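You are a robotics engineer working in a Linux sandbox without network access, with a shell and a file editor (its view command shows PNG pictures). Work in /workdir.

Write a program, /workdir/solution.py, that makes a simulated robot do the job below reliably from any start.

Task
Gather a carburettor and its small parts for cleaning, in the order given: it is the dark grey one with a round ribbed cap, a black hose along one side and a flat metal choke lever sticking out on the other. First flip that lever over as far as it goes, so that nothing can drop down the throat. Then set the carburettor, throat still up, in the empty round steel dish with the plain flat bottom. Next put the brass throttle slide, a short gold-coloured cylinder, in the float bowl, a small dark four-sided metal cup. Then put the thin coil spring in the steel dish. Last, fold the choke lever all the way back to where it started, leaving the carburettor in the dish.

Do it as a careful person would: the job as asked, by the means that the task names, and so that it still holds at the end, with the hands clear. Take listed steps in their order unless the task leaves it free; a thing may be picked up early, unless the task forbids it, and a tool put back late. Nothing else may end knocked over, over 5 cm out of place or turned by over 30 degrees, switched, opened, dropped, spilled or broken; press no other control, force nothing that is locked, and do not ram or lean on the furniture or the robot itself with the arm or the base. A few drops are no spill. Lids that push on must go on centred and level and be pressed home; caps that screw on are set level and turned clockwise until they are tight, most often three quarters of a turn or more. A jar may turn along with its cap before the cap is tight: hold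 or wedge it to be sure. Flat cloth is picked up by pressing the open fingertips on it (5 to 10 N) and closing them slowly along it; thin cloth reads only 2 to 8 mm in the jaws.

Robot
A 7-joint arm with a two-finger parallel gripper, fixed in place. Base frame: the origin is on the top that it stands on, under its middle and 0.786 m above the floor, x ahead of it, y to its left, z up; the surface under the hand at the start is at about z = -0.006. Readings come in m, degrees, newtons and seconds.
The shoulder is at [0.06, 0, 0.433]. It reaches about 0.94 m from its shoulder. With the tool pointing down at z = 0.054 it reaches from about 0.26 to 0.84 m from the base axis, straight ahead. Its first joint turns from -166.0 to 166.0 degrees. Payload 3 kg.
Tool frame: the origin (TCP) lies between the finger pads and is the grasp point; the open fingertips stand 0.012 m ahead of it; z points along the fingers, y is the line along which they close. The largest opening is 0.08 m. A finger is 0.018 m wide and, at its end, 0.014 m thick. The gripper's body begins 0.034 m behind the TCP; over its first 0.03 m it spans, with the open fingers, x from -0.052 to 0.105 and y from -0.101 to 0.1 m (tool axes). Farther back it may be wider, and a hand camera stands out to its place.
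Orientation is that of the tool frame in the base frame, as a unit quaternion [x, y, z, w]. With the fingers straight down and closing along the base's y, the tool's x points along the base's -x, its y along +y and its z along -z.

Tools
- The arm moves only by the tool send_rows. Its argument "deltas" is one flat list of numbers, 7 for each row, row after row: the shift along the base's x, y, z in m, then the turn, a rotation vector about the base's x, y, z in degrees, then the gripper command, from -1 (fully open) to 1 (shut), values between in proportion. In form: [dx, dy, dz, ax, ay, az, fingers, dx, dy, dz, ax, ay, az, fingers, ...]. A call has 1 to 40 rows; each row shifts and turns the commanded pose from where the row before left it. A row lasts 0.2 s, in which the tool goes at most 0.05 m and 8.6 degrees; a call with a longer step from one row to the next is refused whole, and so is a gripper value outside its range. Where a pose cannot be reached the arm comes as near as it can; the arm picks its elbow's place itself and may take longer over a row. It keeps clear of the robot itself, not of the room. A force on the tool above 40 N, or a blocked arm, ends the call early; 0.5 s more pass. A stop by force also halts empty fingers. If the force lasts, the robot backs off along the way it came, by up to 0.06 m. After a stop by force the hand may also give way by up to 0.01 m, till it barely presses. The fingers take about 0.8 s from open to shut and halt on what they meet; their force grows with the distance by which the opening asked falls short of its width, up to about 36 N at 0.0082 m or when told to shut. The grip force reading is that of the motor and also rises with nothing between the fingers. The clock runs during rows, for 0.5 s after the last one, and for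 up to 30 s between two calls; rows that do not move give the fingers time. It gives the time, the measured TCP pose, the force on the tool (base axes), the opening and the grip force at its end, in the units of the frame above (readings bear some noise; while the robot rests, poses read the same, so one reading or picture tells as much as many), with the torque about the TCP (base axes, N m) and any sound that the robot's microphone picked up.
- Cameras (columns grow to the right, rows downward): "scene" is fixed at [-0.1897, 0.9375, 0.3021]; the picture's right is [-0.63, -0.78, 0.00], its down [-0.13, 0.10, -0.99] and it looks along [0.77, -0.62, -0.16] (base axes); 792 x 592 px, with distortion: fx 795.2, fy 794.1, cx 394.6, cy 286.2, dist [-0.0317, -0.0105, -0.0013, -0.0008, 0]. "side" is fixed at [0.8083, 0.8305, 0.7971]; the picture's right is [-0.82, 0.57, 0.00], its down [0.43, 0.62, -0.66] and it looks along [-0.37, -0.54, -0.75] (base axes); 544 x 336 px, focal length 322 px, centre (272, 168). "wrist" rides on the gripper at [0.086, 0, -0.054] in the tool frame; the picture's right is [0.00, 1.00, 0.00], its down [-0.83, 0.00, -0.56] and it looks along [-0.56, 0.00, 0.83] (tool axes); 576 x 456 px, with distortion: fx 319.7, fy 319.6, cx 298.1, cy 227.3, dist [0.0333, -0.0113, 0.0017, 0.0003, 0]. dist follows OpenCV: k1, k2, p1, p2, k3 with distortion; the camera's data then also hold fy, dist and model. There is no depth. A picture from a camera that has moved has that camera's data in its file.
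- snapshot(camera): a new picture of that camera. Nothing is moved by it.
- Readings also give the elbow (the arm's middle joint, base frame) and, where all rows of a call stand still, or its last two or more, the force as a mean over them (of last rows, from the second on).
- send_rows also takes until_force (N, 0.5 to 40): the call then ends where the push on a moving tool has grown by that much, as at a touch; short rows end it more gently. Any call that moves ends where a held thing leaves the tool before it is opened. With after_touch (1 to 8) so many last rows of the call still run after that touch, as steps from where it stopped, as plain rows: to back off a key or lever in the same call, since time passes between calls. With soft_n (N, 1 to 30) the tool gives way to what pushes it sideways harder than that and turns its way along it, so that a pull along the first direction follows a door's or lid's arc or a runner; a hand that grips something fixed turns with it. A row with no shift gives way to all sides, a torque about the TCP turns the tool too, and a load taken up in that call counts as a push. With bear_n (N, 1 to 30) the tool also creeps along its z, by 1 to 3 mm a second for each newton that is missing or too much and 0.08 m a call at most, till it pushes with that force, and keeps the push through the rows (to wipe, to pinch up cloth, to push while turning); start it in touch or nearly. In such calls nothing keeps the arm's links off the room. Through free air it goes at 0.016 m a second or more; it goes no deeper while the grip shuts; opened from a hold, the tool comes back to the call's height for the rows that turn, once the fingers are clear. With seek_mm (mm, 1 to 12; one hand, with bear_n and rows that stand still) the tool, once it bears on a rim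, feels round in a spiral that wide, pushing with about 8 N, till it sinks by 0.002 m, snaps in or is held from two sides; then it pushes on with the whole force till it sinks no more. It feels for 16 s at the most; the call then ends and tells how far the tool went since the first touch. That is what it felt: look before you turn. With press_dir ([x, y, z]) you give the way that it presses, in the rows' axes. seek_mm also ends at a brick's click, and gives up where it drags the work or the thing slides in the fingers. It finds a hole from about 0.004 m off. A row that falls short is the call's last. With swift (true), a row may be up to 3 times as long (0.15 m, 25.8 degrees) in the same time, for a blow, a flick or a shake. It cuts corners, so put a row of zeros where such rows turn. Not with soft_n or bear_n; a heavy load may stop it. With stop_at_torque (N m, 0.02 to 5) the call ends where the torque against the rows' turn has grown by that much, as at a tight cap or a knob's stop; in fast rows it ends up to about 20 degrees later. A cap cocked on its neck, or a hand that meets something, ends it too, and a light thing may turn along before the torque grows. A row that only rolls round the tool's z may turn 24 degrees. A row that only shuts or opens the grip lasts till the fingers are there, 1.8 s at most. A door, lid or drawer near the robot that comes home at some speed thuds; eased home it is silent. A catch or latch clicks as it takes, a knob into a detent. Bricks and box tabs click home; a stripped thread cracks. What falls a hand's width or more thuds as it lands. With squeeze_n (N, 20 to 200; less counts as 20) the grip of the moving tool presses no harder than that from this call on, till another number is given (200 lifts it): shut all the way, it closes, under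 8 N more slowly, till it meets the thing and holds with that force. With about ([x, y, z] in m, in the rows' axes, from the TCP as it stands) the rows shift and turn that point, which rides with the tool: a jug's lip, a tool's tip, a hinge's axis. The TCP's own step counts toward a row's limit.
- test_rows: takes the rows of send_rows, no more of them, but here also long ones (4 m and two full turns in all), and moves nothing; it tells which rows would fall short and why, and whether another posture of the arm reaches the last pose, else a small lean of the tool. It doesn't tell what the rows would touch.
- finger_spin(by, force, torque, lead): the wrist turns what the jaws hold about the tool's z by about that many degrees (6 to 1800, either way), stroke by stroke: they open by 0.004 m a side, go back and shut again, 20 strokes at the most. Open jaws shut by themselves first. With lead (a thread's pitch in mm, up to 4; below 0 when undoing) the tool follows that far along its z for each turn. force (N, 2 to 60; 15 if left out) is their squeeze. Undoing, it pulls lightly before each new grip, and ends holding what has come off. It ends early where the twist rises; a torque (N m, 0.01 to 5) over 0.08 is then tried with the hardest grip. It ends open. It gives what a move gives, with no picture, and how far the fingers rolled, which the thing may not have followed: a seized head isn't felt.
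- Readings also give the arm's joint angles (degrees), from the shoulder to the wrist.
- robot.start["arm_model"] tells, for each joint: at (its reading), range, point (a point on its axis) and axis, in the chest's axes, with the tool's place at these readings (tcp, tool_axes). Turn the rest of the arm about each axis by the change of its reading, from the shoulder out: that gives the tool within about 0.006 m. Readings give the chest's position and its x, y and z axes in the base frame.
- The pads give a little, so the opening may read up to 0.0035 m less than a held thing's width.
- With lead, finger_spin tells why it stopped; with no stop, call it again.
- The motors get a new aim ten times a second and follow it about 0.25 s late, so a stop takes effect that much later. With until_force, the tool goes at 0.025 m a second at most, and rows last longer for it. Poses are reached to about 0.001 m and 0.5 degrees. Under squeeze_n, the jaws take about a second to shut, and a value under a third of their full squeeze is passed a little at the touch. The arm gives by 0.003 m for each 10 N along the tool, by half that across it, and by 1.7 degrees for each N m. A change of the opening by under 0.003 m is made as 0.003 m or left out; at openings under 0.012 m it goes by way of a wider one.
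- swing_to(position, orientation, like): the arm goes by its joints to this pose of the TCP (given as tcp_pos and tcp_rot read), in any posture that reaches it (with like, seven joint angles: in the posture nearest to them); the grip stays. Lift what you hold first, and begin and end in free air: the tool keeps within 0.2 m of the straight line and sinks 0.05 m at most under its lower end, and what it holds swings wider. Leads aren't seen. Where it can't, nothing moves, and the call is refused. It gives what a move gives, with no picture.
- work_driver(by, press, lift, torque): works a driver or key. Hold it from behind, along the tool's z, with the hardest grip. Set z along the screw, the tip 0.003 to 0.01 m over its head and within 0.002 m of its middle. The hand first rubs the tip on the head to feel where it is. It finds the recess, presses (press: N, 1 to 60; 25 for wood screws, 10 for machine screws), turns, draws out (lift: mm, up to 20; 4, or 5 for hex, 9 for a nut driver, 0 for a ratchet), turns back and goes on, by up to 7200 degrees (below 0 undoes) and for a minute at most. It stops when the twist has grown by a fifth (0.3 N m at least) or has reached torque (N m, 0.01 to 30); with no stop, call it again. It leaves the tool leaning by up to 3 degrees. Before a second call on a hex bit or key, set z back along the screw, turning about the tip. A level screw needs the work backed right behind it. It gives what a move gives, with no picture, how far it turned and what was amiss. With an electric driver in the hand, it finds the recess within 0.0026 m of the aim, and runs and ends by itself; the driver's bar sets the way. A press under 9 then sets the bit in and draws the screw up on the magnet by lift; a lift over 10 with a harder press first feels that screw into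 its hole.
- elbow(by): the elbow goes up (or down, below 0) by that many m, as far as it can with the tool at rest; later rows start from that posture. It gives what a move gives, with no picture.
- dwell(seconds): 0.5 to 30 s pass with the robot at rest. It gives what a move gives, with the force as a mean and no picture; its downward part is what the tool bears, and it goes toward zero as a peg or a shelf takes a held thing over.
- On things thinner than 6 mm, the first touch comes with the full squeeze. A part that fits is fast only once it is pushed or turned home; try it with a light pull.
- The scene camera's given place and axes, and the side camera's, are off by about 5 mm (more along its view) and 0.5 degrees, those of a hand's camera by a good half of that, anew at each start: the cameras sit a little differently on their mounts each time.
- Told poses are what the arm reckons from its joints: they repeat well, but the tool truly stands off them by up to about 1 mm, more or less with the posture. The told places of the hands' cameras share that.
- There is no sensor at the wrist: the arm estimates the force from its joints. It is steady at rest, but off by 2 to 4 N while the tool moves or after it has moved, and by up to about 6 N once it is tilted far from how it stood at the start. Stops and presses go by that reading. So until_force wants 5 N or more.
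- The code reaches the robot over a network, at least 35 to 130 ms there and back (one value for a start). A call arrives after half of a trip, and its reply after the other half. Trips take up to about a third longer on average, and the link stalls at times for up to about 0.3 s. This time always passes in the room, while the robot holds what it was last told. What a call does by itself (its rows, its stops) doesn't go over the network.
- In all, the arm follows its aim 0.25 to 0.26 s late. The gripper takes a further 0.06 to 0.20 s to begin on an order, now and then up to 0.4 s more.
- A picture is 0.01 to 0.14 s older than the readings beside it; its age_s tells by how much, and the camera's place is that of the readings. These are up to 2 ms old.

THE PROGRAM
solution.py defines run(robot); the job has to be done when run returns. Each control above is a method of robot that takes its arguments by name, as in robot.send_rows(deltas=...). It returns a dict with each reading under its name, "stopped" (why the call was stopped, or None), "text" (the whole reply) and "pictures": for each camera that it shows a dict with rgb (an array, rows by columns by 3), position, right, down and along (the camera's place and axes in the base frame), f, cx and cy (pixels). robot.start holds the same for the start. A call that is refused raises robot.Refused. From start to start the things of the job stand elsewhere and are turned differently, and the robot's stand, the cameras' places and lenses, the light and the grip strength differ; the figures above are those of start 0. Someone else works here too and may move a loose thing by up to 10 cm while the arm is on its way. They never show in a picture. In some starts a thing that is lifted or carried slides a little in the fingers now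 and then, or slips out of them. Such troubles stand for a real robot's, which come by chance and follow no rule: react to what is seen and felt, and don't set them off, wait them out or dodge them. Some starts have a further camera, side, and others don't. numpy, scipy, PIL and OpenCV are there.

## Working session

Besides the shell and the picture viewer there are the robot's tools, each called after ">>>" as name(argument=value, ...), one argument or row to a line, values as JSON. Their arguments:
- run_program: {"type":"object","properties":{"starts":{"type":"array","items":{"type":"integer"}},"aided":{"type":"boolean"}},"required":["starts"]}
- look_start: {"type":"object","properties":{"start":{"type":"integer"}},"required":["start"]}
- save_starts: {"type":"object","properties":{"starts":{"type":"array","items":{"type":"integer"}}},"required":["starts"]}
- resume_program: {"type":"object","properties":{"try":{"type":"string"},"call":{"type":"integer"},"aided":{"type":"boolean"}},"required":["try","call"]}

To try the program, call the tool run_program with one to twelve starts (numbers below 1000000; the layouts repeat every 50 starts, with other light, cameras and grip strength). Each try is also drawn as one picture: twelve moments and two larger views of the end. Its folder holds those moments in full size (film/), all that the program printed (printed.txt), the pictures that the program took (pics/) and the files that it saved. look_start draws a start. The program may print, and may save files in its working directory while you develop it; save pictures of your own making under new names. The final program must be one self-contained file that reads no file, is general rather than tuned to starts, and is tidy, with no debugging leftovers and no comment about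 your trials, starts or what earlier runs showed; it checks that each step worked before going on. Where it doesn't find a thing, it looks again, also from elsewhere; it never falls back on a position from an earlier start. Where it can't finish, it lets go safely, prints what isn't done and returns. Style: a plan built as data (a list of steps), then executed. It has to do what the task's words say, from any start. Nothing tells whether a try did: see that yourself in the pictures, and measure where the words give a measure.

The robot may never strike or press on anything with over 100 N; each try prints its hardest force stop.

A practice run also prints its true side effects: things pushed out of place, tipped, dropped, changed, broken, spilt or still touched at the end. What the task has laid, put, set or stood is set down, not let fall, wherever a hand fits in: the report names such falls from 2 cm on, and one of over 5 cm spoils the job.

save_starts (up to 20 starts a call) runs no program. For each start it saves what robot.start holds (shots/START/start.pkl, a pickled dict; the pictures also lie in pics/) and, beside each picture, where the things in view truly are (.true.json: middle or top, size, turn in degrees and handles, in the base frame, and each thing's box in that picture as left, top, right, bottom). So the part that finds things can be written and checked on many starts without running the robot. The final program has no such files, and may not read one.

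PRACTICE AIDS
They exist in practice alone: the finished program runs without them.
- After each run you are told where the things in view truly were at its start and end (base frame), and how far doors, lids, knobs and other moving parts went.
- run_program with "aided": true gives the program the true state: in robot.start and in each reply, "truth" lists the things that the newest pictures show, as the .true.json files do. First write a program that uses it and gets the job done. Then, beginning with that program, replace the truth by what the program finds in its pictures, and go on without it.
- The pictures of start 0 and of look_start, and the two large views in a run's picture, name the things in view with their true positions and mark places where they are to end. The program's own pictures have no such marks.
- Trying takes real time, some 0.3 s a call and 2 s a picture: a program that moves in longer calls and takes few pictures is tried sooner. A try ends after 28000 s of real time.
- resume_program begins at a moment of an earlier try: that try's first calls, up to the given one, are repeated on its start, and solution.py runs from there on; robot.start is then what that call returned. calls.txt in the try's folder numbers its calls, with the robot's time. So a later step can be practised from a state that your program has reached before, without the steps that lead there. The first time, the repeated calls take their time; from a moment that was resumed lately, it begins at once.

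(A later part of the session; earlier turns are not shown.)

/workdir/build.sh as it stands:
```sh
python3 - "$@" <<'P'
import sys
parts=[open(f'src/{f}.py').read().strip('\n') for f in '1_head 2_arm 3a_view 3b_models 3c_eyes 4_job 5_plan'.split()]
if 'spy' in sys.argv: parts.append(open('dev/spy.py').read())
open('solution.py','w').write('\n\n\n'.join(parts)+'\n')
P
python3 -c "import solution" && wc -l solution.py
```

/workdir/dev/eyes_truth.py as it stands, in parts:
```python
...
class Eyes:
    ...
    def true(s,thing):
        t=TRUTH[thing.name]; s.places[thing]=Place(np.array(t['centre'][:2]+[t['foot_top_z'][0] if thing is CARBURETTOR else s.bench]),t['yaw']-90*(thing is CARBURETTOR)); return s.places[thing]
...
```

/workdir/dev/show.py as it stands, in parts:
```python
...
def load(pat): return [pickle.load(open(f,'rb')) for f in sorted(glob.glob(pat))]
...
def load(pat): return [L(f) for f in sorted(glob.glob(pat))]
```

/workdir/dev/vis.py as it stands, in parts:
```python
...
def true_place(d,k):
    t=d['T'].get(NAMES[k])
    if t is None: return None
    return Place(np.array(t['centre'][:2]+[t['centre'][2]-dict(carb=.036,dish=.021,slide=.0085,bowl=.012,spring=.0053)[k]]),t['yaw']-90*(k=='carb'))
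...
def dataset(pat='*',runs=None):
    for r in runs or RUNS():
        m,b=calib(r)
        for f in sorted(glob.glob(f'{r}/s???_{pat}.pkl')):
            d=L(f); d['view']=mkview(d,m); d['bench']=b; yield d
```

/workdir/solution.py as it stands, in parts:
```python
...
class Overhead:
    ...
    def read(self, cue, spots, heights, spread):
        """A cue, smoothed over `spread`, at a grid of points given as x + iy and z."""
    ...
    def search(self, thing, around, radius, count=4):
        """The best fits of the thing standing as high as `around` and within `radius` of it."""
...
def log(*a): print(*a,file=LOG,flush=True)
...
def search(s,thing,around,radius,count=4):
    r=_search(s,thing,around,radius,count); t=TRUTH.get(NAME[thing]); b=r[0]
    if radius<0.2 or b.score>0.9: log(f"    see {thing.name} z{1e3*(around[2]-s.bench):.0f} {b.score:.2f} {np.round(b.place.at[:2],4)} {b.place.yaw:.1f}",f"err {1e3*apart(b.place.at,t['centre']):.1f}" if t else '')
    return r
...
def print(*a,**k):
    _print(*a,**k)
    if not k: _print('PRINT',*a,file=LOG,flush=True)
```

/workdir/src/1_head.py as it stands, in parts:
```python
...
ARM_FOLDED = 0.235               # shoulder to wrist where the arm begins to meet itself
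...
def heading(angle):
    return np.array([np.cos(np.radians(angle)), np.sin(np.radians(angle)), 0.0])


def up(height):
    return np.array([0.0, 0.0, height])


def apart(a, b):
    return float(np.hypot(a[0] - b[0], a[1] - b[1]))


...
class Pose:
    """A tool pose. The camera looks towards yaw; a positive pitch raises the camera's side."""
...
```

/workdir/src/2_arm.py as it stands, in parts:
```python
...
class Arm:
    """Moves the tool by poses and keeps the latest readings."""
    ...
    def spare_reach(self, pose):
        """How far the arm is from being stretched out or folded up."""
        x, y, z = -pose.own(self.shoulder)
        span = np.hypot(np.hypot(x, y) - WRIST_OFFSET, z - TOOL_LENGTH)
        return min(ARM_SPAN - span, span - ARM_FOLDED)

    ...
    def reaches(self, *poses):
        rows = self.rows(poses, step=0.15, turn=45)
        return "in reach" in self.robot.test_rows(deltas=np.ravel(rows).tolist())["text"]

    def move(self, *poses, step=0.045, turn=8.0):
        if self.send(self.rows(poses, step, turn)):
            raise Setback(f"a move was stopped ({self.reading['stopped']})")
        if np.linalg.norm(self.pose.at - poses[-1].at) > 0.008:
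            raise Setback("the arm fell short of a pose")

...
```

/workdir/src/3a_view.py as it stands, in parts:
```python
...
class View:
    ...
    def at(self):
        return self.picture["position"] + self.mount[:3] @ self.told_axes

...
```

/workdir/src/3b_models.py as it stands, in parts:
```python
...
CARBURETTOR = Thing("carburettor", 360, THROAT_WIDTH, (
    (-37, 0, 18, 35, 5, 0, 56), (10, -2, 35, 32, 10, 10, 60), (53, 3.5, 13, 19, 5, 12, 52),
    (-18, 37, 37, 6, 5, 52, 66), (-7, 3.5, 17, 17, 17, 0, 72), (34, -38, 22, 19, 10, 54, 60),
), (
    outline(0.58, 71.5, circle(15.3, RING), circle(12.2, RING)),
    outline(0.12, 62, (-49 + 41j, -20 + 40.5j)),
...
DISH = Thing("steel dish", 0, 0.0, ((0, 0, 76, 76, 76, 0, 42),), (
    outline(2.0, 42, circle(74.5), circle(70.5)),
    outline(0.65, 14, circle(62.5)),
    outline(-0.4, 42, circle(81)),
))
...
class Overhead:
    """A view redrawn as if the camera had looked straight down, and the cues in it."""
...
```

>>> run_program(
  starts=[34,35,36,37,38,39,1003,25019,377123,901212],
)

```text
start 34: the program ran to its end; ended at 167 s after 135 calls; force stops 0; side effects: none; picture: runs/015_start34/film.png
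truly, at the start (base frame, m): choke lever middle [0.426, 0.355, 0.048], turned to 0.0 degrees (shut 0.0, open 50.0); lever-choke carburettor middle [0.408, 0.392, 0.026], turned 84.0 degrees; steel parts dish middle [0.47, 0.107, 0.011], turned -171.0 degrees; brass throttle slide middle [0.261, 0.326, -0.001], turned -79.0 degrees; large float bowl middle [0.469, 0.609, 0.002], turned 25.0 degrees; throttle spring middle [0.135, 0.694, -0.004], turned -95.0 degrees; paper offcut middle [0.168, 0.462, 0.014], its own corners [[0.2, 0.41, 0.007], [0.179, 0.508, -0.01], [0.154, 0.499, 0.01], [0.138, 0.425, 0.048]], 100% lying open; clutch pulley middle [0.113, 0.43, 0.012], turned 84.0 degrees; white wrapping paper middle [0.104, 0.345, 0.01], its own corners [[0.165, 0.271, -0.01], [0.199, 0.395, -0.003], [0.065, 0.43, 0.032], [0.02, 0.277, -0.003]], 100% lying open; choke plate middle [0.402, 0.397, 0.047], turned to 0.0 degrees (shut 0.0, open 85.0); variator ramp plate middle [-0.032, 0.366, -0.003], turned 92.0 degrees; idle screw middle [0.443, 0.419, 0.03], turned to 0.0 degrees (shut 0.0, open 720.0); steel pulley bush middle [-0.08, 0.404, 0.01], turned 84.0 degrees; ribbed carburettor cap middle [0.464, 0.388, 0.022], turned 84.0 degrees; black roller weight middle [-0.075, 0.325, -0.003], turned 164.0 degrees
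truly, at the end (base frame, m): choke lever middle [0.49, 0.081, 0.062], turned to 0.0 degrees (shut 0.0, open 50.0); lever-choke carburettor middle [0.472, 0.117, 0.04], turned 85.0 degrees; steel parts dish middle [0.471, 0.104, 0.011], turned -174.0 degrees; brass throttle slide middle [0.468, 0.608, 0.002], turned -154.0 degrees; large float bowl middle [0.469, 0.609, 0.002], turned 25.0 degrees; throttle spring middle [0.474, 0.056, 0.009], turned 4.0 degrees; choke plate middle [0.466, 0.121, 0.061], turned to 0.0 degrees (shut 0.0, open 85.0); idle screw middle [0.506, 0.144, 0.044], turned to 0.0 degrees (shut 0.0, open 720.0); slide in the throat middle [0.475, 0.12, 0.036], slid to 0.0 (shut 0.0, open 0.001); ribbed carburettor cap middle [0.528, 0.114, 0.036], turned 85.0 degrees; wire brush middle [0.283, 0.003, 0.01], turned 87.0 degrees; small cleaning brush middle [0.215, -0.031, -0.001], turned 92.0 degrees
truly, parts that move: choke lever turns from 0 (shut) to 50 (open) degrees: 0 at the start, 0 to 50 on the way, 0 at the end; choke plate turns from 0 (shut) to 85 (open) degrees: 0 at the start, 0 to 85 on the way, 0 at the end; idle screw turns from 0 (shut) to 720 (open) degrees: 0 at the start, 0 to 0 on the way, 0 at the end; slide in the throat slides from 0 (shut) to 1 (open) mm: 0 at the start, 0 to 0 on the way, 0 at the end; throttle drum turns from 0 (shut) to 75 (open) degrees: -0 at the start, -0 to -0 on the way, -0 at the end
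All steps are done.

start 35: the program ran to its end; ended at 151 s after 125 calls; force stops 0; side effects: none; picture: runs/015_start35/film.png
truly, at the start (base frame, m): choke lever middle [0.473, 0.031, 0.054], turned to 0.0 degrees (shut 0.0, open 50.0); lever-choke carburettor middle [0.481, 0.071, 0.033], turned 47.0 degrees; steel parts dish middle [0.376, -0.128, 0.018], turned -136.0 degrees; brass throttle slide middle [0.617, 0.435, 0.006], turned 147.0 degrees; large float bowl middle [0.69, 0.207, 0.009], turned 72.0 degrees; throttle spring middle [0.369, 0.506, 0.003], turned -94.0 degrees; clutch pulley middle [0.27, 0.281, 0.019], turned 47.0 degrees; paper offcut middle [0.333, 0.273, 0.021], its own corners [[0.327, 0.212, 0.013], [0.37, 0.303, -0.003], [0.345, 0.311, 0.017], [0.287, 0.262, 0.054]], 100% lying open; white wrapping paper middle [0.211, 0.219, 0.017], its own corners [[0.214, 0.124, -0.003], [0.317, 0.201, 0.004], [0.233, 0.311, 0.038], [0.103, 0.216, 0.003]], 100% lying open; steel pulley bush middle [0.101, 0.379, 0.017], turned 47.0 degrees; variator ramp plate middle [0.116, 0.319, 0.004], turned 55.0 degrees; black roller weight middle [0.057, 0.313, 0.004], turned 127.0 degrees; variator pulley middle [0.047, 0.433, 0.011], turned 59.0 degrees; clear plastic wrapper middle [0.012, 0.353, 0.016], its own corners [[0.007, 0.271, 0.003], [0.085, 0.357, -0.003], [-0.025, 0.447, 0.005], [-0.061, 0.353, 0.022]], 100% lying open; steel roller weight middle [0.004, 0.367, 0.007], turned 47.0 degrees; choke plate middle [0.479, 0.078, 0.054], turned to 0.0 degrees (shut 0.0, open 85.0)
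truly, at the end (base frame, m): choke lever middle [0.377, -0.158, 0.068], turned to 0.0 degrees (shut 0.0, open 50.0); lever-choke carburettor middle [0.384, -0.118, 0.047], turned 48.0 degrees; steel parts dish middle [0.375, -0.127, 0.018], turned -138.0 degrees; brass throttle slide middle [0.689, 0.208, 0.009], turned 72.0 degrees; large float bowl middle [0.69, 0.207, 0.009], turned 72.0 degrees; throttle spring middle [0.35, -0.163, 0.016], turned 144.0 degrees; choke plate middle [0.382, -0.111, 0.068], turned to 0.0 degrees (shut 0.0, open 85.0); idle screw middle [0.428, -0.117, 0.051], turned to 0.0 degrees (shut 0.0, open 720.0); slide in the throat middle [0.389, -0.118, 0.043], slid to -0.0 (shut 0.0, open 0.001); ribbed carburettor cap middle [0.427, -0.154, 0.043], turned 48.0 degrees; wire brush middle [0.144, -0.161, 0.017], turned 50.0 degrees; small cleaning brush middle [0.07, -0.146, 0.006], turned 55.0 degrees; white wrapping paper middle [0.211, 0.219, 0.017], its own corners [[0.214, 0.124, -0.003], [0.317, 0.201, 0.004], [0.233, 0.311, 0.038], [0.103, 0.216, 0.003]], 100% lying open; paper offcut middle [0.333, 0.273, 0.021], its own corners [[0.327, 0.212, 0.013], [0.37, 0.303, -0.003], [0.345, 0.311, 0.017], [0.287, 0.262, 0.054]], 100% lying open; clutch pulley middle [0.27, 0.281, 0.019], turned 47.0 degrees
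truly, parts that move: choke lever turns from 0 (shut) to 50 (open) degrees: 0 at the start, 0 to 50 on the way, 0 at the end; choke plate turns from 0 (shut) to 85 (open) degrees: 0 at the start, 0 to 85 on the way, 0 at the end; idle screw turns from 0 (shut) to 720 (open) degrees: 0 at the start, 0 to 0 on the way, 0 at the end; slide in the throat slides from 0 (shut) to 1 (open) mm: 0 at the start, 0 to 0 on the way, -0 at the end
All steps are done.

start 36: the program ran to its end; ended at 141 s after 122 calls; force stops 0; side effects: none; picture: runs/015_start36/film.png
truly, at the start (base frame, m): choke lever middle [0.392, 0.351, 0.056], turned to 0.0 degrees (shut 0.0, open 50.0); lever-choke carburettor middle [0.374, 0.388, 0.034], turned 83.0 degrees; steel parts dish middle [0.474, 0.159, 0.019], turned 110.0 degrees; brass throttle slide middle [0.25, 0.564, 0.007], turned -106.0 degrees; large float bowl middle [0.369, 0.66, 0.01], turned -51.0 degrees; throttle spring middle [0.239, 0.417, 0.004], turned -55.0 degrees; choke plate middle [0.368, 0.392, 0.055], turned to 0.0 degrees (shut 0.0, open 85.0); ribbed carburettor cap middle [0.43, 0.383, 0.03], turned 83.0 degrees; idle screw middle [0.409, 0.414, 0.038], turned to 0.0 degrees (shut 0.0, open 720.0); slide in the throat middle [0.378, 0.39, 0.03], slid to 0.0 (shut 0.0, open 0.001); paper offcut middle [0.135, 0.461, 0.022], its own corners [[0.166, 0.409, 0.015], [0.146, 0.507, -0.001], [0.122, 0.498, 0.018], [0.104, 0.424, 0.056]], 100% lying open; wire brush middle [0.244, 0.0, 0.019], turned 86.0 degrees; white wrapping paper middle [0.069, 0.345, 0.018], its own corners [[0.129, 0.27, -0.001], [0.165, 0.393, 0.005], [0.032, 0.431, 0.04], [-0.015, 0.278, 0.005]], 100%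 lying open
truly, at the end (base frame, m): choke lever middle [0.493, 0.135, 0.07], turned to 0.0 degrees (shut 0.0, open 50.0); lever-choke carburettor middle [0.475, 0.172, 0.048], turned 84.0 degrees; steel parts dish middle [0.474, 0.159, 0.019], turned 109.0 degrees; brass throttle slide middle [0.368, 0.66, 0.01], turned -50.0 degrees; large float bowl middle [0.369, 0.66, 0.01], turned -51.0 degrees; throttle spring middle [0.475, 0.114, 0.018], turned -175.0 degrees; choke plate middle [0.469, 0.176, 0.069], turned to 0.0 degrees (shut 0.0, open 85.0); idle screw middle [0.51, 0.198, 0.052], turned to 0.0 degrees (shut 0.0, open 720.0); slide in the throat middle [0.479, 0.175, 0.044], slid to -0.0 (shut 0.0, open 0.001); ribbed carburettor cap middle [0.531, 0.168, 0.044], turned 84.0 degrees; wire brush middle [0.244, 0.0, 0.019], turned 86.0 degrees; small cleaning brush middle [0.174, -0.032, 0.007], turned 91.0 degrees
truly, parts that move: choke lever turns from 0 (shut) to 50 (open) degrees: 0 at the start, 0 to 50 on the way, 0 at the end; choke plate turns from 0 (shut) to 85 (open) degrees: 0 at the start, 0 to 85 on the way, 0 at the end; idle screw turns from 0 (shut) to 720 (open) degrees: 0 at the start, 0 to 0 on the way, 0 at the end; slide in the throat slides from 0 (shut) to 1 (open) mm: 0 at the start, 0 to 0 on the way, -0 at the end
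All steps are done.

start 37: the program ran to its end; ended at 170 s after 129 calls; force stops 0; side effects: none; picture: runs/015_start37/film.png
truly, at the start (base frame, m): choke lever middle [0.321, 0.421, 0.049], turned to 0.0 degrees (shut 0.0, open 50.0); lever-choke carburettor middle [0.296, 0.454, 0.028], turned 95.0 degrees; steel parts dish middle [0.448, 0.177, 0.013], turned 163.0 degrees; brass throttle slide middle [0.175, 0.516, 0.001], turned -73.0 degrees; large float bowl middle [0.49, 0.595, 0.004], turned 32.0 degrees; throttle spring middle [0.235, 0.641, -0.002], turned -116.0 degrees; ribbed carburettor cap middle [0.352, 0.461, 0.024], turned 95.0 degrees; idle screw middle [0.325, 0.486, 0.032], turned to 0.0 degrees (shut 0.0, open 720.0); wire brush middle [0.248, 0.047, 0.012], turned 98.0 degrees
truly, at the end (base frame, m): choke lever middle [0.472, 0.158, 0.063], turned to 0.0 degrees (shut 0.0, open 50.0); lever-choke carburettor middle [0.447, 0.19, 0.042], turned 96.0 degrees; steel parts dish middle [0.448, 0.177, 0.013], turned 163.0 degrees; brass throttle slide middle [0.49, 0.595, 0.004], turned -149.0 degrees; large float bowl middle [0.49, 0.595, 0.004], turned 32.0 degrees; throttle spring middle [0.462, 0.131, 0.011], turned 16.0 degrees; choke plate middle [0.44, 0.193, 0.063], turned to 0.0 degrees (shut 0.0, open 85.0); idle screw middle [0.475, 0.223, 0.046], turned to 0.0 degrees (shut 0.0, open 720.0); slide in the throat middle [0.45, 0.193, 0.038], slid to 0.0 (shut 0.0, open 0.001); ribbed carburettor cap middle [0.503, 0.198, 0.038], turned 96.0 degrees; wire brush middle [0.248, 0.047, 0.012], turned 98.0 degrees; small cleaning brush middle [0.187, 0.002, 0.001], turned 103.0 degrees
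truly, parts that move: choke lever turns from 0 (shut) to 50 (open) degrees: 0 at the start, 0 to 50 on the way, 0 at the end; idle screw turns from 0 (shut) to 720 (open) degrees: 0 at the start, 0 to 0 on the way, 0 at the end; choke plate turns from 0 (shut) to 85 (open) degrees: 0 at the start, 0 to 85 on the way, 0 at the end; slide in the throat slides from 0 (shut) to 1 (open) mm: 0 at the start, 0 to 0 on the way, 0 at the end
All steps are done.

start 38: the program ran to its end; ended at 210 s after 156 calls; force stops 0; side effects: none; picture: runs/015_start38/film.png
truly, at the start (base frame, m): choke lever middle [0.345, 0.393, 0.055], turned to 0.0 degrees (shut 0.0, open 50.0); lever-choke carburettor middle [0.323, 0.428, 0.034], turned 90.0 degrees; steel parts dish middle [0.488, 0.017, 0.019], turned 176.0 degrees; brass throttle slide middle [0.285, 0.328, 0.006], turned -25.0 degrees; large float bowl middle [0.283, 0.547, 0.01], turned -99.0 degrees; throttle spring middle [0.15, 0.622, 0.003], turned 71.0 degrees; ribbed carburettor cap middle [0.379, 0.43, 0.03], turned 90.0 degrees; idle screw middle [0.355, 0.458, 0.038], turned to 0.0 degrees (shut 0.0, open 720.0)
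truly, at the end (base frame, m): choke lever middle [0.509, -0.004, 0.069], turned to 0.0 degrees (shut 0.0, open 50.0); lever-choke carburettor middle [0.487, 0.03, 0.048], turned 91.0 degrees; steel parts dish middle [0.487, 0.017, 0.019], turned 174.0 degrees; brass throttle slide middle [0.284, 0.548, 0.01], turned -99.0 degrees; large float bowl middle [0.283, 0.547, 0.01], turned -99.0 degrees; throttle spring middle [0.493, -0.031, 0.017], turned -173.0 degrees; choke plate middle [0.481, 0.034, 0.069], turned to 0.0 degrees (shut 0.0, open 85.0); idle screw middle [0.518, 0.06, 0.052], turned to 0.0 degrees (shut 0.0, open 720.0); slide in the throat middle [0.491, 0.033, 0.044], slid to 0.0 (shut 0.0, open 0.001); ribbed carburettor cap middle [0.543, 0.033, 0.044], turned 91.0 degrees; wire brush middle [0.242, 0.027, 0.018], turned 93.0 degrees; small cleaning brush middle [0.177, -0.014, 0.006], turned 98.0 degrees
truly, parts that move: choke lever turns from 0 (shut) to 50 (open) degrees: 0 at the start, 0 to 50 on the way, 0 at the end; idle screw turns from 0 (shut) to 720 (open) degrees: 0 at the start, 0 to 0 on the way, 0 at the end; choke plate turns from 0 (shut) to 85 (open) degrees: 0 at the start, 0 to 85 on the way, 0 at the end; slide in the throat slides from 0 (shut) to 1 (open) mm: 0 at the start, 0 to 0 on the way, 0 at the end
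All steps are done.

start 39: the program ran to its end; ended at 337 s after 266 calls; force stops 0; side effects: none; picture: runs/015_start39/film.png
truly, at the start (base frame, m): choke lever middle [0.311, 0.38, 0.052], turned to 0.0 degrees (shut 0.0, open 50.0); lever-choke carburettor middle [0.288, 0.413, 0.031], turned 92.0 degrees; steel parts dish middle [0.363, 0.055, 0.016], turned 105.0 degrees; brass throttle slide middle [0.369, 0.698, 0.003], turned 98.0 degrees; large float bowl middle [0.34, 0.584, 0.007], turned 80.0 degrees; throttle spring middle [0.266, 0.565, 0.0], turned -151.0 degrees; choke plate middle [0.282, 0.417, 0.052], turned to 0.0 degrees (shut 0.0, open 85.0); ribbed carburettor cap middle [0.344, 0.418, 0.027], turned 92.0 degrees; idle screw middle [0.318, 0.445, 0.035], turned to 0.0 degrees (shut 0.0, open 720.0); slide in the throat middle [0.291, 0.417, 0.027], slid to 0.0 (shut 0.0, open 0.001); paper offcut middle [0.041, 0.448, 0.018], its own corners [[0.08, 0.402, 0.011], [0.045, 0.496, -0.005], [0.021, 0.483, 0.014], [0.016, 0.407, 0.052]], 100% lying open; wire brush middle [0.22, 0.01, 0.015], turned 95.0 degrees; white wrapping paper middle [-0.006, 0.323, 0.015], its own corners [[0.064, 0.259, -0.005], [0.081, 0.386, 0.001], [-0.057, 0.403, 0.036], [-0.079, 0.244, 0.001]], 100% lying open; clutch pulley middle [-0.01, 0.409, 0.016], turned 92.0 degrees
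truly, at the end (base frame, m): choke lever middle [0.375, 0.01, 0.066], turned to 50.0 degrees (shut 0.0, open 50.0); lever-choke carburettor middle [0.371, 0.06, 0.045], turned 44.0 degrees; steel parts dish middle [0.363, 0.055, 0.016], turned 105.0 degrees; brass throttle slide middle [0.34, 0.583, 0.006], turned 80.0 degrees; large float bowl middle [0.34, 0.584, 0.007], turned 80.0 degrees; throttle spring middle [0.264, 0.567, 0.0], turned -146.0 degrees; choke plate middle [0.369, 0.068, 0.066], turned to 85.0 degrees (shut 0.0, open 85.0); idle screw middle [0.414, 0.059, 0.049], turned to 0.0 degrees (shut 0.0, open 720.0); ribbed carburettor cap middle [0.411, 0.022, 0.041], turned 44.0 degrees; wire brush middle [0.22, 0.01, 0.015], turned 95.0 degrees; small cleaning brush middle [0.157, -0.032, 0.003], turned 100.0 degrees
truly, parts that move: choke lever turns from 0 (shut) to 50 (open) degrees: 0 at the start, 0 to 50 on the way, 50 at the end; choke plate turns from 0 (shut) to 85 (open) degrees: 0 at the start, 0 to 85 on the way, 85 at the end; idle screw turns from 0 (shut) to 720 (open) degrees: 0 at the start, 0 to 0 on the way, 0 at the end; slide in the throat slides from 0 (shut) to 1 (open) mm: 0 at the start, 0 to 0 on the way, 0 at the end
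put the spring in the steel dish: the arm can't get at the steel dish
put the spring in the steel dish: the arm can't get at the steel dish
put the spring in the steel dish: the arm can't get at the steel dish
put the spring in the steel dish: the arm can't get at the steel dish
put the spring in the steel dish: the arm can't get at the steel dish
Not done: put the spring in the steel dish; fold the choke lever back

start 1003: the program ran to its end; ended at 171 s after 134 calls; force stops 0; side effects: none; picture: runs/015_start1003/film.png
truly, at the start (base frame, m): choke lever middle [0.363, 0.333, 0.055], turned to 0.0 degrees (shut 0.0, open 50.0); lever-choke carburettor middle [0.344, 0.369, 0.034], turned 86.0 degrees; steel parts dish middle [0.381, 0.075, 0.019], turned -112.0 degrees; brass throttle slide middle [0.329, 0.539, 0.006], turned 142.0 degrees; large float bowl middle [0.415, 0.679, 0.01], turned 41.0 degrees; throttle spring middle [0.058, 0.669, 0.003], turned -165.0 degrees; ribbed carburettor cap middle [0.4, 0.367, 0.03], turned 86.0 degrees; idle screw middle [0.378, 0.397, 0.038], turned to 0.0 degrees (shut 0.0, open 720.0); wire brush middle [0.23, -0.023, 0.018], turned 89.0 degrees; small cleaning brush middle [0.162, -0.058, 0.006], turned 94.0 degrees
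truly, at the end (base frame, m): choke lever middle [0.402, 0.053, 0.069], turned to 0.0 degrees (shut 0.0, open 50.0); lever-choke carburettor middle [0.382, 0.088, 0.048], turned 88.0 degrees; steel parts dish middle [0.381, 0.075, 0.019], turned -112.0 degrees; brass throttle slide middle [0.415, 0.679, 0.009], turned -138.0 degrees; large float bowl middle [0.415, 0.679, 0.01], turned 41.0 degrees; throttle spring middle [0.383, 0.045, 0.017], turned -172.0 degrees; choke plate middle [0.376, 0.092, 0.069], turned to 0.0 degrees (shut 0.0, open 85.0); idle screw middle [0.415, 0.117, 0.052], turned to 0.0 degrees (shut 0.0, open 720.0); slide in the throat middle [0.386, 0.091, 0.044], slid to 0.0 (shut 0.0, open 0.001); ribbed carburettor cap middle [0.438, 0.088, 0.044], turned 88.0 degrees; wire brush middle [0.23, -0.023, 0.018], turned 89.0 degrees; small cleaning brush middle [0.162, -0.058, 0.006], turned 94.0 degrees; white wrapping paper middle [0.041, 0.314, 0.018], its own corners [[0.104, 0.242, -0.002], [0.135, 0.366, 0.004], [0.0, 0.398, 0.039], [-0.04, 0.244, 0.004]], 100% lying open
truly, parts that move: choke lever turns from 0 (shut) to 50 (open) degrees: 0 at the start, 0 to 50 on the way, 0 at the end; idle screw turns from 0 (shut) to 720 (open) degrees: 0 at the start, 0 to 0 on the way, 0 at the end; choke plate turns from 0 (shut) to 85 (open) degrees: 0 at the start, 0 to 85 on the way, 0 at the end; slide in the throat slides from 0 (shut) to 1 (open) mm: 0 at the start, 0 to 0 on the way, 0 at the end
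All steps are done.

start 25019: the program ran to its end; ended at 175 s after 149 calls; force stops 0; side effects: none; picture: runs/015_start25019/film.png
truly, at the start (base frame, m): choke lever middle [0.352, 0.32, 0.052], turned to 0.0 degrees (shut 0.0, open 50.0); lever-choke carburettor middle [0.33, 0.354, 0.031], turned 91.0 degrees; steel parts dish middle [0.427, 0.18, 0.016], turned 138.0 degrees; brass throttle slide middle [0.169, 0.331, 0.003], turned -117.0 degrees; large float bowl middle [0.36, 0.695, 0.007], turned 91.0 degrees; throttle spring middle [0.02, 0.613, 0.0], turned 61.0 degrees; choke plate middle [0.323, 0.358, 0.052], turned to 0.0 degrees (shut 0.0, open 85.0); idle screw middle [0.361, 0.384, 0.035], turned to 0.0 degrees (shut 0.0, open 720.0); slide in the throat middle [0.333, 0.357, 0.027], slid to 0.0 (shut 0.0, open 0.001); ribbed carburettor cap middle [0.386, 0.357, 0.027], turned 91.0 degrees; paper offcut middle [0.083, 0.394, 0.018], its own corners [[0.121, 0.346, 0.011], [0.088, 0.441, -0.005], [0.065, 0.429, 0.014], [0.058, 0.353, 0.052]], 100% lying open; clutch pulley middle [0.032, 0.355, 0.016], turned 91.0 degrees; white wrapping paper middle [0.034, 0.27, 0.015], its own corners [[0.103, 0.204, -0.005], [0.122, 0.331, 0.001], [-0.015, 0.35, 0.036], [-0.041, 0.192, 0.001]], 100% lying open
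truly, at the end (base frame, m): choke lever middle [0.451, 0.16, 0.066], turned to 0.0 degrees (shut 0.0, open 50.0); lever-choke carburettor middle [0.428, 0.193, 0.045], turned 93.0 degrees; steel parts dish middle [0.427, 0.18, 0.016], turned 138.0 degrees; brass throttle slide middle [0.362, 0.696, 0.006], turned -89.0 degrees; large float bowl middle [0.36, 0.695, 0.007], turned 91.0 degrees; throttle spring middle [0.433, 0.157, 0.014], turned 36.0 degrees; choke plate middle [0.421, 0.197, 0.066], turned to 0.0 degrees (shut 0.0, open 85.0); idle screw middle [0.458, 0.225, 0.049], turned to 0.0 degrees (shut 0.0, open 720.0); slide in the throat middle [0.431, 0.197, 0.041], slid to -0.0 (shut 0.0, open 0.001); ribbed carburettor cap middle [0.484, 0.198, 0.041], turned 93.0 degrees; wire brush middle [0.253, -0.048, 0.015], turned 94.0 degrees; small cleaning brush middle [0.189, -0.089, 0.003], turned 99.0 degrees; paper offcut middle [0.083, 0.394, 0.018], its own corners [[0.121, 0.346, 0.011], [0.088, 0.441, -0.005], [0.065, 0.429, 0.014], [0.058, 0.353, 0.052]], 100% lying open; white wrapping paper middle [0.034, 0.27, 0.015], its own corners [[0.103, 0.204, -0.005], [0.122, 0.331, 0.001], [-0.015, 0.35, 0.036], [-0.041, 0.192, 0.001]], 100% lying open
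truly, parts that move: choke lever turns from 0 (shut) to 50 (open) degrees: 0 at the start, 0 to 50 on the way, 0 at the end; choke plate turns from 0 (shut) to 85 (open) degrees: 0 at the start, 0 to 85 on the way, 0 at the end; idle screw turns from 0 (shut) to 720 (open) degrees: 0 at the start, 0 to 0 on the way, 0 at the end; slide in the throat slides from 0 (shut) to 1 (open) mm: 0 at the start, 0 to 0 on the way, -0 at the end; throttle drum turns from 0 (shut) to 75 (open) degrees: -0 at the start, -0 to -0 on the way, -0 at the end
All steps are done.

start 377123: the program ran to its end; ended at 166 s after 135 calls; force stops 0; side effects: none; picture: runs/015_start377123/film.png
truly, at the start (base frame, m): choke lever middle [0.339, 0.324, 0.049], turned to 0.0 degrees (shut 0.0, open 50.0); lever-choke carburettor middle [0.319, 0.359, 0.028], turned 88.0 degrees; steel parts dish middle [0.458, 0.161, 0.013], turned 114.0 degrees; brass throttle slide middle [0.219, 0.633, 0.0], turned -165.0 degrees; large float bowl middle [0.492, 0.689, 0.004], turned 172.0 degrees; throttle spring middle [0.025, 0.638, -0.003], turned -79.0 degrees; choke plate middle [0.313, 0.363, 0.049], turned to 0.0 degrees (shut 0.0, open 85.0); slide in the throat middle [0.323, 0.362, 0.024], slid to 0.0 (shut 0.0, open 0.001); idle screw middle [0.352, 0.388, 0.032], turned to 0.0 degrees (shut 0.0, open 720.0); ribbed carburettor cap middle [0.375, 0.359, 0.024], turned 88.0 degrees; paper offcut middle [0.075, 0.413, 0.016], its own corners [[0.11, 0.364, 0.008], [0.083, 0.46, -0.008], [0.059, 0.449, 0.012], [0.047, 0.374, 0.049]], 100% lying open; white wrapping paper middle [0.019, 0.292, 0.012], its own corners [[0.084, 0.222, -0.008], [0.11, 0.348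, -0.002], [-0.026, 0.375, 0.033], [-0.06, 0.219, -0.002]], 100% lying open; clutch pulley middle [0.022, 0.377, 0.013], turned 88.0 degrees; wire brush middle [0.22, -0.038, 0.012], turned 91.0 degrees
truly, at the end (base frame, m): choke lever middle [0.48, 0.141, 0.063], turned to 0.0 degrees (shut 0.0, open 50.0); lever-choke carburettor middle [0.459, 0.176, 0.042], turned 89.0 degrees; steel parts dish middle [0.458, 0.162, 0.013], turned 112.0 degrees; brass throttle slide middle [0.492, 0.69, 0.003], turned -168.0 degrees; large float bowl middle [0.492, 0.69, 0.004], turned 172.0 degrees; throttle spring middle [0.46, 0.121, 0.011], turned 10.0 degrees; choke plate middle [0.452, 0.18, 0.063], turned to 0.0 degrees (shut 0.0, open 85.0); idle screw middle [0.491, 0.205, 0.046], turned to 0.0 degrees (shut 0.0, open 720.0); slide in the throat middle [0.462, 0.179, 0.038], slid to -0.0 (shut 0.0, open 0.001); ribbed carburettor cap middle [0.515, 0.177, 0.038], turned 89.0 degrees; wire brush middle [0.22, -0.038, 0.012], turned 91.0 degrees; small cleaning brush middle [0.154, -0.075, 0.0], turned 96.0 degrees
truly, parts that move: choke lever turns from 0 (shut) to 50 (open) degrees: 0 at the start, 0 to 50 on the way, 0 at the end; choke plate turns from 0 (shut) to 85 (open) degrees: 0 at the start, 0 to 85 on the way, 0 at the end; slide in the throat slides from 0 (shut) to 1 (open) mm: 0 at the start, 0 to 0 on the way, -0 at the end; idle screw turns from 0 (shut) to 720 (open) degrees: 0 at the start, 0 to 0 on the way, 0 at the end; throttle drum turns from 0 (shut) to 75 (open) degrees: -0 at the start, -0 to -0 on the way, -0 at the end
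All steps are done.

start 901212: the program ran to its end; ended at 172 s after 134 calls; force stops 0; side effects: none; picture: runs/015_start901212/film.png
truly, at the start (base frame, m): choke lever middle [0.551, -0.014, 0.054], turned to 0.0 degrees (shut 0.0, open 50.0); lever-choke carburettor middle [0.518, -0.038, 0.033], turned -176.0 degrees; steel parts dish middle [0.703, 0.025, 0.018], turned 178.0 degrees; brass throttle slide middle [0.341, -0.022, 0.006], turned 112.0 degrees; large float bowl middle [0.354, 0.105, 0.009], turned -78.0 degrees; throttle spring middle [0.184, -0.169, 0.003], turned -53.0 degrees; paper offcut middle [0.489, -0.286, 0.021], its own corners [[0.534, -0.246, 0.013], [0.441, -0.283, -0.003], [0.454, -0.306, 0.017], [0.53, -0.31, 0.054]], 100% lying open; clutch pulley middle [0.529, -0.335, 0.019], turned -176.0 degrees; white wrapping paper middle [0.615, -0.33, 0.017], its own corners [[0.678, -0.258, -0.003], [0.55, -0.245, 0.004], [0.537, -0.382, 0.038], [0.696, -0.401, 0.003]], 100% lying open; choke plate middle [0.515, -0.044, 0.054], turned to 0.0 degrees (shut 0.0, open 85.0); idle screw middle [0.486, -0.008, 0.037], turned to 0.0 degrees (shut 0.0, open 720.0); variator ramp plate middle [0.616, -0.468, 0.004], turned -168.0 degrees; ribbed carburettor cap middle [0.513, 0.018, 0.029], turned -176.0 degrees; steel pulley bush middle [0.587, -0.522, 0.017], turned -176.0 degrees; black roller weight middle [0.663, -0.504, 0.004], turned -96.0 degrees; flat paper towel middle [0.065, -0.318, -0.002], its own corners [[0.157, -0.236, -0.003], [-0.029, -0.219, -0.003], [-0.008, -0.392, 0.006], [0.144, -0.421, -0.003]], 100% lying open
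truly, at the end (base frame, m): choke lever middle [0.723, 0.049, 0.068], turned to 0.0 degrees (shut 0.0, open 50.0); lever-choke carburettor middle [0.69, 0.024, 0.047], turned -176.0 degrees; steel parts dish middle [0.703, 0.025, 0.018], turned 177.0 degrees; brass throttle slide middle [0.353, 0.106, 0.009], turned -76.0 degrees; large float bowl middle [0.354, 0.105, 0.009], turned -78.0 degrees; throttle spring middle [0.75, 0.039, 0.016], turned 106.0 degrees; choke plate middle [0.687, 0.018, 0.068], turned to 0.0 degrees (shut 0.0, open 85.0); idle screw middle [0.658, 0.054, 0.051], turned to 0.0 degrees (shut 0.0, open 720.0); slide in the throat middle [0.687, 0.028, 0.043], slid to 0.0 (shut 0.0, open 0.001); ribbed carburettor cap middle [0.684, 0.08, 0.043], turned -176.0 degrees; wire brush middle [0.923, -0.097, 0.017], turned -173.0 degrees; small cleaning brush middle [0.967, -0.159, 0.006], turned -168.0 degrees; paper offcut middle [0.489, -0.286, 0.021], its own corners [[0.534, -0.246, 0.013], [0.441, -0.283, -0.003], [0.454, -0.306, 0.017], [0.53, -0.31, 0.054]], 100% lying open; white wrapping paper middle [0.615, -0.33, 0.017], its own corners [[0.678, -0.258, -0.003], [0.55, -0.245, 0.004], [0.537, -0.382, 0.038], [0.696, -0.401, 0.003]], 100% lying open; clutch pulley middle [0.529, -0.335, 0.019], turned -176.0 degrees
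truly, parts that move: choke lever turns from 0 (shut) to 50 (open) degrees: 0 at the start, 0 to 50 on the way, 0 at the end; choke plate turns from 0 (shut) to 85 (open) degrees: 0 at the start, 0 to 85 on the way, 0 at the end; idle screw turns from 0 (shut) to 720 (open) degrees: 0 at the start, 0 to 0 on the way, 0 at the end; slide in the throat slides from 0 (shut) to 1 (open) mm: 0 at the start, 0 to 0 on the way, 0 at the end
All steps are done.
```

```bash
cd /workdir && python3 dev/digest.py 015 | grep -v PRINT; grep -n "unreach" runs/01[45]*/log.txt | cut -c1-210 | awk -F: '{c[$1]++; if(c[$1]<=4)print}' | head -24; grep -A22 "STEP set the" runs/015_start39/log.txt | grep "^t" | cut -c1-120;  grep -A22 "STEP put the spring" runs/015_start39/log.txt | grep "^t\|PRI" | cut -c1-100
```

```text
34 surv 5 carbur 1.5 dish 1.41 carbur_in 1.48 bowl 1.59 slide 1.37 slide_in 1.5 spring 3.3 spring_in 1.54
35 surv 2 carbur 1.46 dish 1.28 carbur_in 1.44 bowl 1.57 slide 1.55 slide_in 1.36 spring 2.32 spring_in 1.35
36 surv 1 carbur 1.47 dish 1.44 carbur_in 1.39 bowl 1.6 slide 1.69 slide_in 1.26 spring 2.47 spring_in 1.52
37 surv 3 carbur 1.44 dish 1.45 carbur_in 1.44 bowl 1.53 slide 1.18 slide_in 1.31 spring 2.95 spring_in 1.3
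38 surv 12 carbur 1.45 dish 1.34 carbur_in 1.46 bowl 1.46 slide 1.37 slide_in 1.43 spring 3.15 spring_in 1.25
      lever 52.5 None
39 surv 7 carbur 1.53 dish 1.56 carbur_in 1.72 bowl 1.62 slide 1.64 slide_in 1.41 spring 2.88 spring_in 0.14
      JUMP spring 0.121 p29 confirm_dish
      JUMP spring 0.125 p30 confirm_dish
      unseen spring 0.41 p31
      unseen spring 0.4 p32
      unseen spring 0.34 p33
      JUMP spring 0.121 p37 confirm_dish
      JUMP spring 0.128 p38 confirm_dish
      unseen spring 0.39 p39
      unseen spring 0.41 p40
      unseen spring 0.44 p41
      JUMP spring 0.087 p44 confirm_dish
1003 surv 5 carbur 1.48 dish 1.39 carbur_in 1.43 bowl 1.62 slide 1.62 slide_in 1.44 spring 2.39 spring_in 0.82
25019 surv 9 carbur 1.54 dish 1.44 carbur_in 1.49 bowl 1.56 slide 1.5 slide_in 1.35 spring 2.8 spring_in 0.79
      lever 52.5 None
377123 surv 5 carbur 1.54 dish 1.46 carbur_in 1.51 bowl 1.69 slide 1.74 slide_in 1.48 spring 3.37 spring_in 1.23
      lever 52.5 None
901212 surv 3 carbur 1.56 dish 1.3 carbur_in 1.44 bowl 1.58 slide 1.57 slide_in 1.18 spring 3.14 spring_in 1.46
      unseen carburettor 0.81 p3
      unseen carburettor 0.77 p4
      level close 1.44 1.39 p29
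t41.7 n12  [0.3127, 0.4554, 0.2003] ypr 61 20 0 F[-0.7, -1.7, -0.4] o0.08  
t43.9 n6  [0.2234, 0.297, 0.1997] ypr 61 25 0 F[-1.7, -1.2, -0.4] o0.08  
t46.8 n9  [0.3891, 0.5959, 0.199] ypr 61 5 -0 F[-1.5, -1.1, -1.6] o0.08  
t49.6 n9  [0.6283, 0.3733, 0.1998] ypr 33 5 0 F[-0.6, -0.5, 0.2] o0.08  
t51.9 n6  [0.5316, 0.2176, 0.2011] ypr 25 20 -0 F[-0.9, -1.2, -0.8] o0.08  
t54.3 n7  [0.399, 0.0322, 0.1992] ypr 6 25 0 F[-0.7, -1.3, -0.9] o0.08  
t56.0 n3  [0.3666, 0.0559, 0.1761] ypr 6 22 -0 F[-1.6, -0.6, -0.2] o0.08  
t59.3 n11  [0.2889, 0.4095, 0.1758] ypr 5 22 -0 F[-2.1, -1.3, -0.9] o0.08  
t63.4 n14  [0.2802, 0.4107, 0.1562] ypr 105 0 -0 F[-1.1, -1.9, -0.1] o0.046  
t127.2 n4  [0.27, 0.5815, 0.12] ypr 80 22 -0 F[0.5, -0.2, -0.9] o0.0798  
t132.2 n19  [0.2478, 0.5538, 0.0992] ypr -150 32 -0 F[-0.3, -0.2, -0.5] o0.0232  
t133.7 n3  [0.2448, 0.5525, 0.0259] ypr -150 32 0 F[-1.4, -1.7, -0.7] o0.0232  
t137.4 n18 feel [0.2441, 0.553, 0.0103] ypr -149 32 0 F[-0.6, 0.5, 0.5] o0.0232 stopped in row 15: t
t138.2 n1  [0.2445, 0.5523, 0.0103] ypr -149 32 0 F[-1.2, -0.7, 0.6] o0.0232  
t139.2 n1  [0.2446, 0.5523, 0.0103] ypr -149 32 0 F[-0.9, -0.6, 0.5] o0.0097  
t140.4 n3  [0.2441, 0.5519, 0.0408] ypr -149 32 0 F[-2.1, -0.7, -1.7] o0.0097  
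PRINT put the spring in the steel dish: the arm can't get at the steel dish
t141.2 n1  [0.2442, 0.5519, 0.0405] ypr -149 32 0 F[-2.2, -0.6, -1.5] o0.0097  
t144.0 n11 feel [0.2441, 0.5523, 0.0105] ypr -149 32 0 F[-0.8, -1.5, 1.2] o0.0097  
t145.2 n1  [0.244, 0.5523, 0.0106] ypr -149 32 0 F[-0.8, -1.3, 1.2] o0.0217  
t147.2 n7  [0.2443, 0.5518, 0.1403] ypr -149 32 0 F[-0.2, -1.0, -0.3] o0.0217  
t152.4 n22  [0.3394, 0.0313, 0.1378] ypr 44 22 -0 F[-0.5, -0.2, 0.1] o0.08  
```

```bash
cd /workdir && cat > dev/moved.py <<'E'
import sys,glob,re,json,numpy as np
N={'carburettor':'lever-choke carburettor','dish':'steel parts dish','slide':'brass throttle slide','bowl':'large float bowl','spring':'throttle spring'}
worst=0
for pat in sys.argv[1:]:
  for f in glob.glob(f'runs/{pat}_start*/log.txt'):
    n=int(re.search(r'start(\d+)',f)[1])%50; T={}
    for g in glob.glob(f'shots/{n}/pics/*.true.json'):
        j=json.load(open(g)); T.update({t['name']:t for t in (j if isinstance(j,list) else j['things'])})
    s=open(f).read()
    for k in N:
        m=re.search(rf'confirm_{k}\n\s+see .*\[(.*)\]',s)
        if m and T:
            d=np.linalg.norm(np.array(m[1].split(),float)-T[N[k]]['centre'][:2]); worst=max(worst,d)
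            if d>0.006: print(f,k,d)
print(worst)
E
python3 dev/moved.py 014 015
cat src/1_head.py src/2_arm.py > solution.py; cat >> solution.py <<'E'

def run(robot):
    import re
    arm=Arm(robot); f=open('log.txt','w')
    P=lambda r,z,t,p=0,b=0: Pose(arm.shoulder*[1,1,0]+r*heading(b)+up(z),t+b,p)
    arm.move(P(0.45,0.25,45))
    for p in (0,25):
      for t in (-90,0,45,90,180):
        for z in (0.01,0.05,0.08,0.11,0.14,0.18):
            rs=np.arange(0.40,0.12,-0.008); ps=[P(r,z,t,p) for r in rs]
            rows=arm.rows(ps,0.15,45); k=len(rows)-len(ps)
            x=robot.test_rows(deltas=np.ravel(rows).tolist())['text']
            m=re.search(r'[Rr]ows? (\d+)',x); i=int(m[1])-1-k if m and 'in reach' not in x else -1
            print(p,t,z,round(rs[i],3),round(arm.spare_reach(ps[i])+ARM_FOLDED,3),x[:150].replace('\n',' '),file=f,flush=True)
E
```

```text
0.0030265491900843154
```

>>> run_program(
  starts=[38],
  aided=true,
)

```text
start 38: the program ran to its end; ended at 10 s after 61 calls; force stops 0; side effects: none; picture: runs/016_start38/film.png
truly, at the start (base frame, m): choke lever middle [0.345, 0.393, 0.055], turned to 0.0 degrees (shut 0.0, open 50.0); lever-choke carburettor middle [0.323, 0.428, 0.034], turned 90.0 degrees; steel parts dish middle [0.488, 0.017, 0.019], turned 176.0 degrees; brass throttle slide middle [0.285, 0.328, 0.006], turned -25.0 degrees; large float bowl middle [0.283, 0.547, 0.01], turned -99.0 degrees; throttle spring middle [0.15, 0.622, 0.003], turned 71.0 degrees; ribbed carburettor cap middle [0.379, 0.43, 0.03], turned 90.0 degrees; idle screw middle [0.355, 0.458, 0.038], turned to 0.0 degrees (shut 0.0, open 720.0)
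truly, at the end (base frame, m): choke lever middle [0.345, 0.393, 0.055], turned to 0.0 degrees (shut 0.0, open 50.0); lever-choke carburettor middle [0.323, 0.428, 0.034], turned 90.0 degrees; steel parts dish middle [0.488, 0.017, 0.019], turned 176.0 degrees; brass throttle slide middle [0.285, 0.328, 0.006], turned -25.0 degrees; large float bowl middle [0.283, 0.547, 0.01], turned -99.0 degrees; throttle spring middle [0.15, 0.622, 0.003], turned 71.0 degrees; wire brush middle [0.242, 0.027, 0.018], turned 93.0 degrees; small cleaning brush middle [0.177, -0.014, 0.006], turned 98.0 degrees
truly, parts that move: choke lever turns from 0 (shut) to 50 (open) degrees: 0 at the start, 0 to 0 on the way, 0 at the end; idle screw turns from 0 (shut) to 720 (open) degrees: 0 at the start, 0 to 0 on the way, 0 at the end
```

```bash
cd /workdir && sh build.sh spy; head -3 runs/016*/log.txt; awk '{k=$1" "$2; a[k]=a[k]" | "$3" "$4" "$5} END{for(k in a)print k,a[k]}' runs/016*/log.txt | sort -n -k1,1 -k2,2
```

```text
1218 solution.py
0 -90 0.01 0.184 0.236 would fall short: row 31, 32, 33, 34, 35, 36, 37, 38 (row 31: the arm would meet the robot's body; short by 0.004 m and 0.0 degrees; no clear posture 
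0 -90 0.05 0.2 0.209 would fall short: row 29, 30, 31, 32, 33, 34, 35, 36, 37, 38 (row 29: joint 4, 6 at its end (1 is at the shoulder); short by 0.01 m and 0.0 degrees; n
0 -90 0.08 0.192 0.179 would fall short: row 30, 31, 32, 33, 34, 35, 36, 37, 38 (row 30: the arm would meet the robot's body; short by 0.007 m and 0.0 degrees; no clear post
0 -90  | 0.01 0.184 0.236 | 0.05 0.2 0.209 | 0.08 0.192 0.179 | 0.11 0.208 0.167 | 0.14 0.2 0.141 | 0.18 0.24 0.159
0 0  | 0.01 0.192 0.24 | 0.05 0.2 0.209 | 0.08 0.208 0.189 | 0.11 0.2 0.161 | 0.14 0.192 0.135 | 0.18 0.24 0.159
0 45  | 0.01 0.168 0.23 | 0.05 0.16 0.19 | 0.08 0.16 0.163 | 0.11 0.16 0.136 | 0.14 0.16 0.112 | 0.18 0.24 0.159
0 90  | 0.01 0.184 0.236 | 0.05 0.2 0.209 | 0.08 0.2 0.184 | 0.11 0.2 0.161 | 0.14 0.192 0.135 | 0.18 0.248 0.166
0 180  | 0.01 0.144 0.223 | 0.05 0.144 0.185 | 0.08 0.144 0.156 | 0.11 0.152 0.132 | 0.14 0.144 0.103 | 0.18 0.272 0.19
25 -90  | 0.01 0.184 0.244 | 0.05 0.184 0.21 | 0.08 0.192 0.192 | 0.11 0.192 0.171 | 0.14 0.208 0.165 | 0.18 0.224 0.162
25 0  | 0.01 0.152 0.254 | 0.05 0.168 0.236 | 0.08 0.16 0.211 | 0.11 0.16 0.194 | 0.14 0.144 0.166 | 0.18 0.152 0.162
25 45  | 0.01 0.144 0.242 | 0.05 0.152 0.215 | 0.08 0.152 0.193 | 0.11 0.136 0.162 | 0.14 0.16 0.165 | 0.18 0.184 0.175
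25 90  | 0.01 0.184 0.244 | 0.05 0.192 0.215 | 0.08 0.192 0.192 | 0.11 0.2 0.176 | 0.14 0.208 0.165 | 0.18 0.24 0.176
25 180  | 0.01 0.28 0.295 | 0.05 0.256 0.249 | 0.08 0.232 0.213 | 0.11 0.208 0.177 | 0.14 0.248 0.164 | 0.18 0.28 0.152
```

```bash
cd /workdir && head -22 runs/014_start31/log.txt | cut -c1-100;  head -14 runs/015_start901212/log.txt | cut -c1-100; cat > dev/lvl.py <<'E'
import sys; sys.path.insert(0,'/workdir/dev')
from vis import *
S={0:[],1:[]}
for d in dataset('*_carburettor'):
    tp=true_place(d,'carb'); o=Overhead(d['view'],d['bench']); inn=int(tp.at[2]-d['bench']>0.007)
    c=o.search(CARBURETTOR,np.append(tp.at[:2],d['bench']),0.03,2)[0]
    S[inn].append((o.search(DISH,c.place.at,0.03)[0].score,c.score,apart(c.place.at,tp.at)))
for k in S: print(k,len(S[k]),np.round(np.percentile(S[k],[0,5,50,100],axis=0).T,3))
E
python3 dev/lvl.py
```

```text
STEP find the carburettor bench -0.005 [0. 0. 0. 0. 0. 0.]
t0.8 n1  [0.536, 0.0821, 0.2469] ypr -0 0 0 F[-0.1, 0.1, 0.1] o0.08  
  pic 0 get_bearings
t2.8 n3  [0.5358, 0.0821, 0.3304] ypr 10 -0 -0 F[-0.3, 0.5, 1.2] o0.08  
  pic 1 survey
t6.9 n13  [0.5359, 0.0821, 0.3297] ypr -80 0 0 F[0.9, 0.3, 0.7] o0.08  
  pic 2 survey
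t11.0 n9  [0.7796, -0.0742, 0.1772] ypr -80 22 -0 F[-0.3, 1.3, 0.1] o0.08  
  pic 3 inspect_carburettor
    see carburettor z0 0.74 [ 0.8087 -0.0904] 63.7 
    see carburettor z14 0.64 [ 0.7921 -0.1011] 116.7 
t17.6 n23  [0.7801, -0.0714, 0.1776] ypr 40 22 0 F[-0.1, 0.3, 1.2] o0.08  
  pic 4 inspect_carburettor
    see carburettor z0 0.72 [ 0.7896 -0.1148] 204.7 
    see carburettor z14 0.61 [ 0.8091 -0.1194] 235.3 
t20.6 n9  [0.5348, 0.0812, 0.3297] ypr 100 -0 -0 F[0.2, 0.0, 0.2] o0.08  
  pic 5 survey
    see carburettor z-0 1.38 [0.3992 0.2631] 135.7 
t23.7 n8  [0.3991, 0.2663, 0.1758] ypr 100 22 -0 F[1.0, 0.3, 1.4] o0.08  
  pic 6 inspect_carburettor
    see carburettor z0 1.66 [0.398  0.2659] 133.7 
    see carburettor z14 1.29 [0.4008 0.2599] 132.4 
STEP find the carburettor bench -0.005 [0. 0. 0. 0. 0. 0.]
t1.3 n1  [0.4165, -0.272, 0.2529] ypr 0 0 0 F[0.1, 0.2, 0.0] o0.0801  
  pic 0 get_bearings
t3.7 n6  [0.4164, -0.2719, 0.3302] ypr -37 -0 -0 F[-0.9, -1.1, 1.1] o0.0801  
  pic 1 survey
t7.7 n13  [0.4162, -0.2719, 0.3296] ypr -127 0 0 F[-1.3, -0.2, 1.3] o0.0801  
  pic 2 survey
t11.1 n10  [0.5802, -0.5462, 0.1765] ypr -127 22 -0 F[-0.2, -0.7, 0.3] o0.0801  
  pic 3 inspect_carburettor
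    see carburettor z0 0.81 [ 0.5962 -0.5735] 101.3 
    see carburettor z14 0.67 [ 0.582  -0.5749] 75.6 
t13.1 n4  [0.5808, -0.5466, 0.1763] ypr -107 22 -0 F[0.0, 0.3, -0.3] o0.0801  
  pic 4 inspect_carburettor
    see carburettor z0 0.77 [ 0.6015 -0.5762] 26.0 
0 182 [[2.420e-01 2.820e-01 3.410e-01 4.700e-01]
 [1.421e+00 1.491e+00 1.646e+00 1.816e+00]
 [0.000e+00 0.000e+00 1.000e-03 2.000e-03]]
1 101 [[1.472e+00 1.528e+00 1.916e+00 2.057e+00]
 [1.141e+00 1.202e+00 1.416e+00 1.549e+00]
 [2.000e-03 3.000e-03 6.000e-03 1.400e-02]]
```

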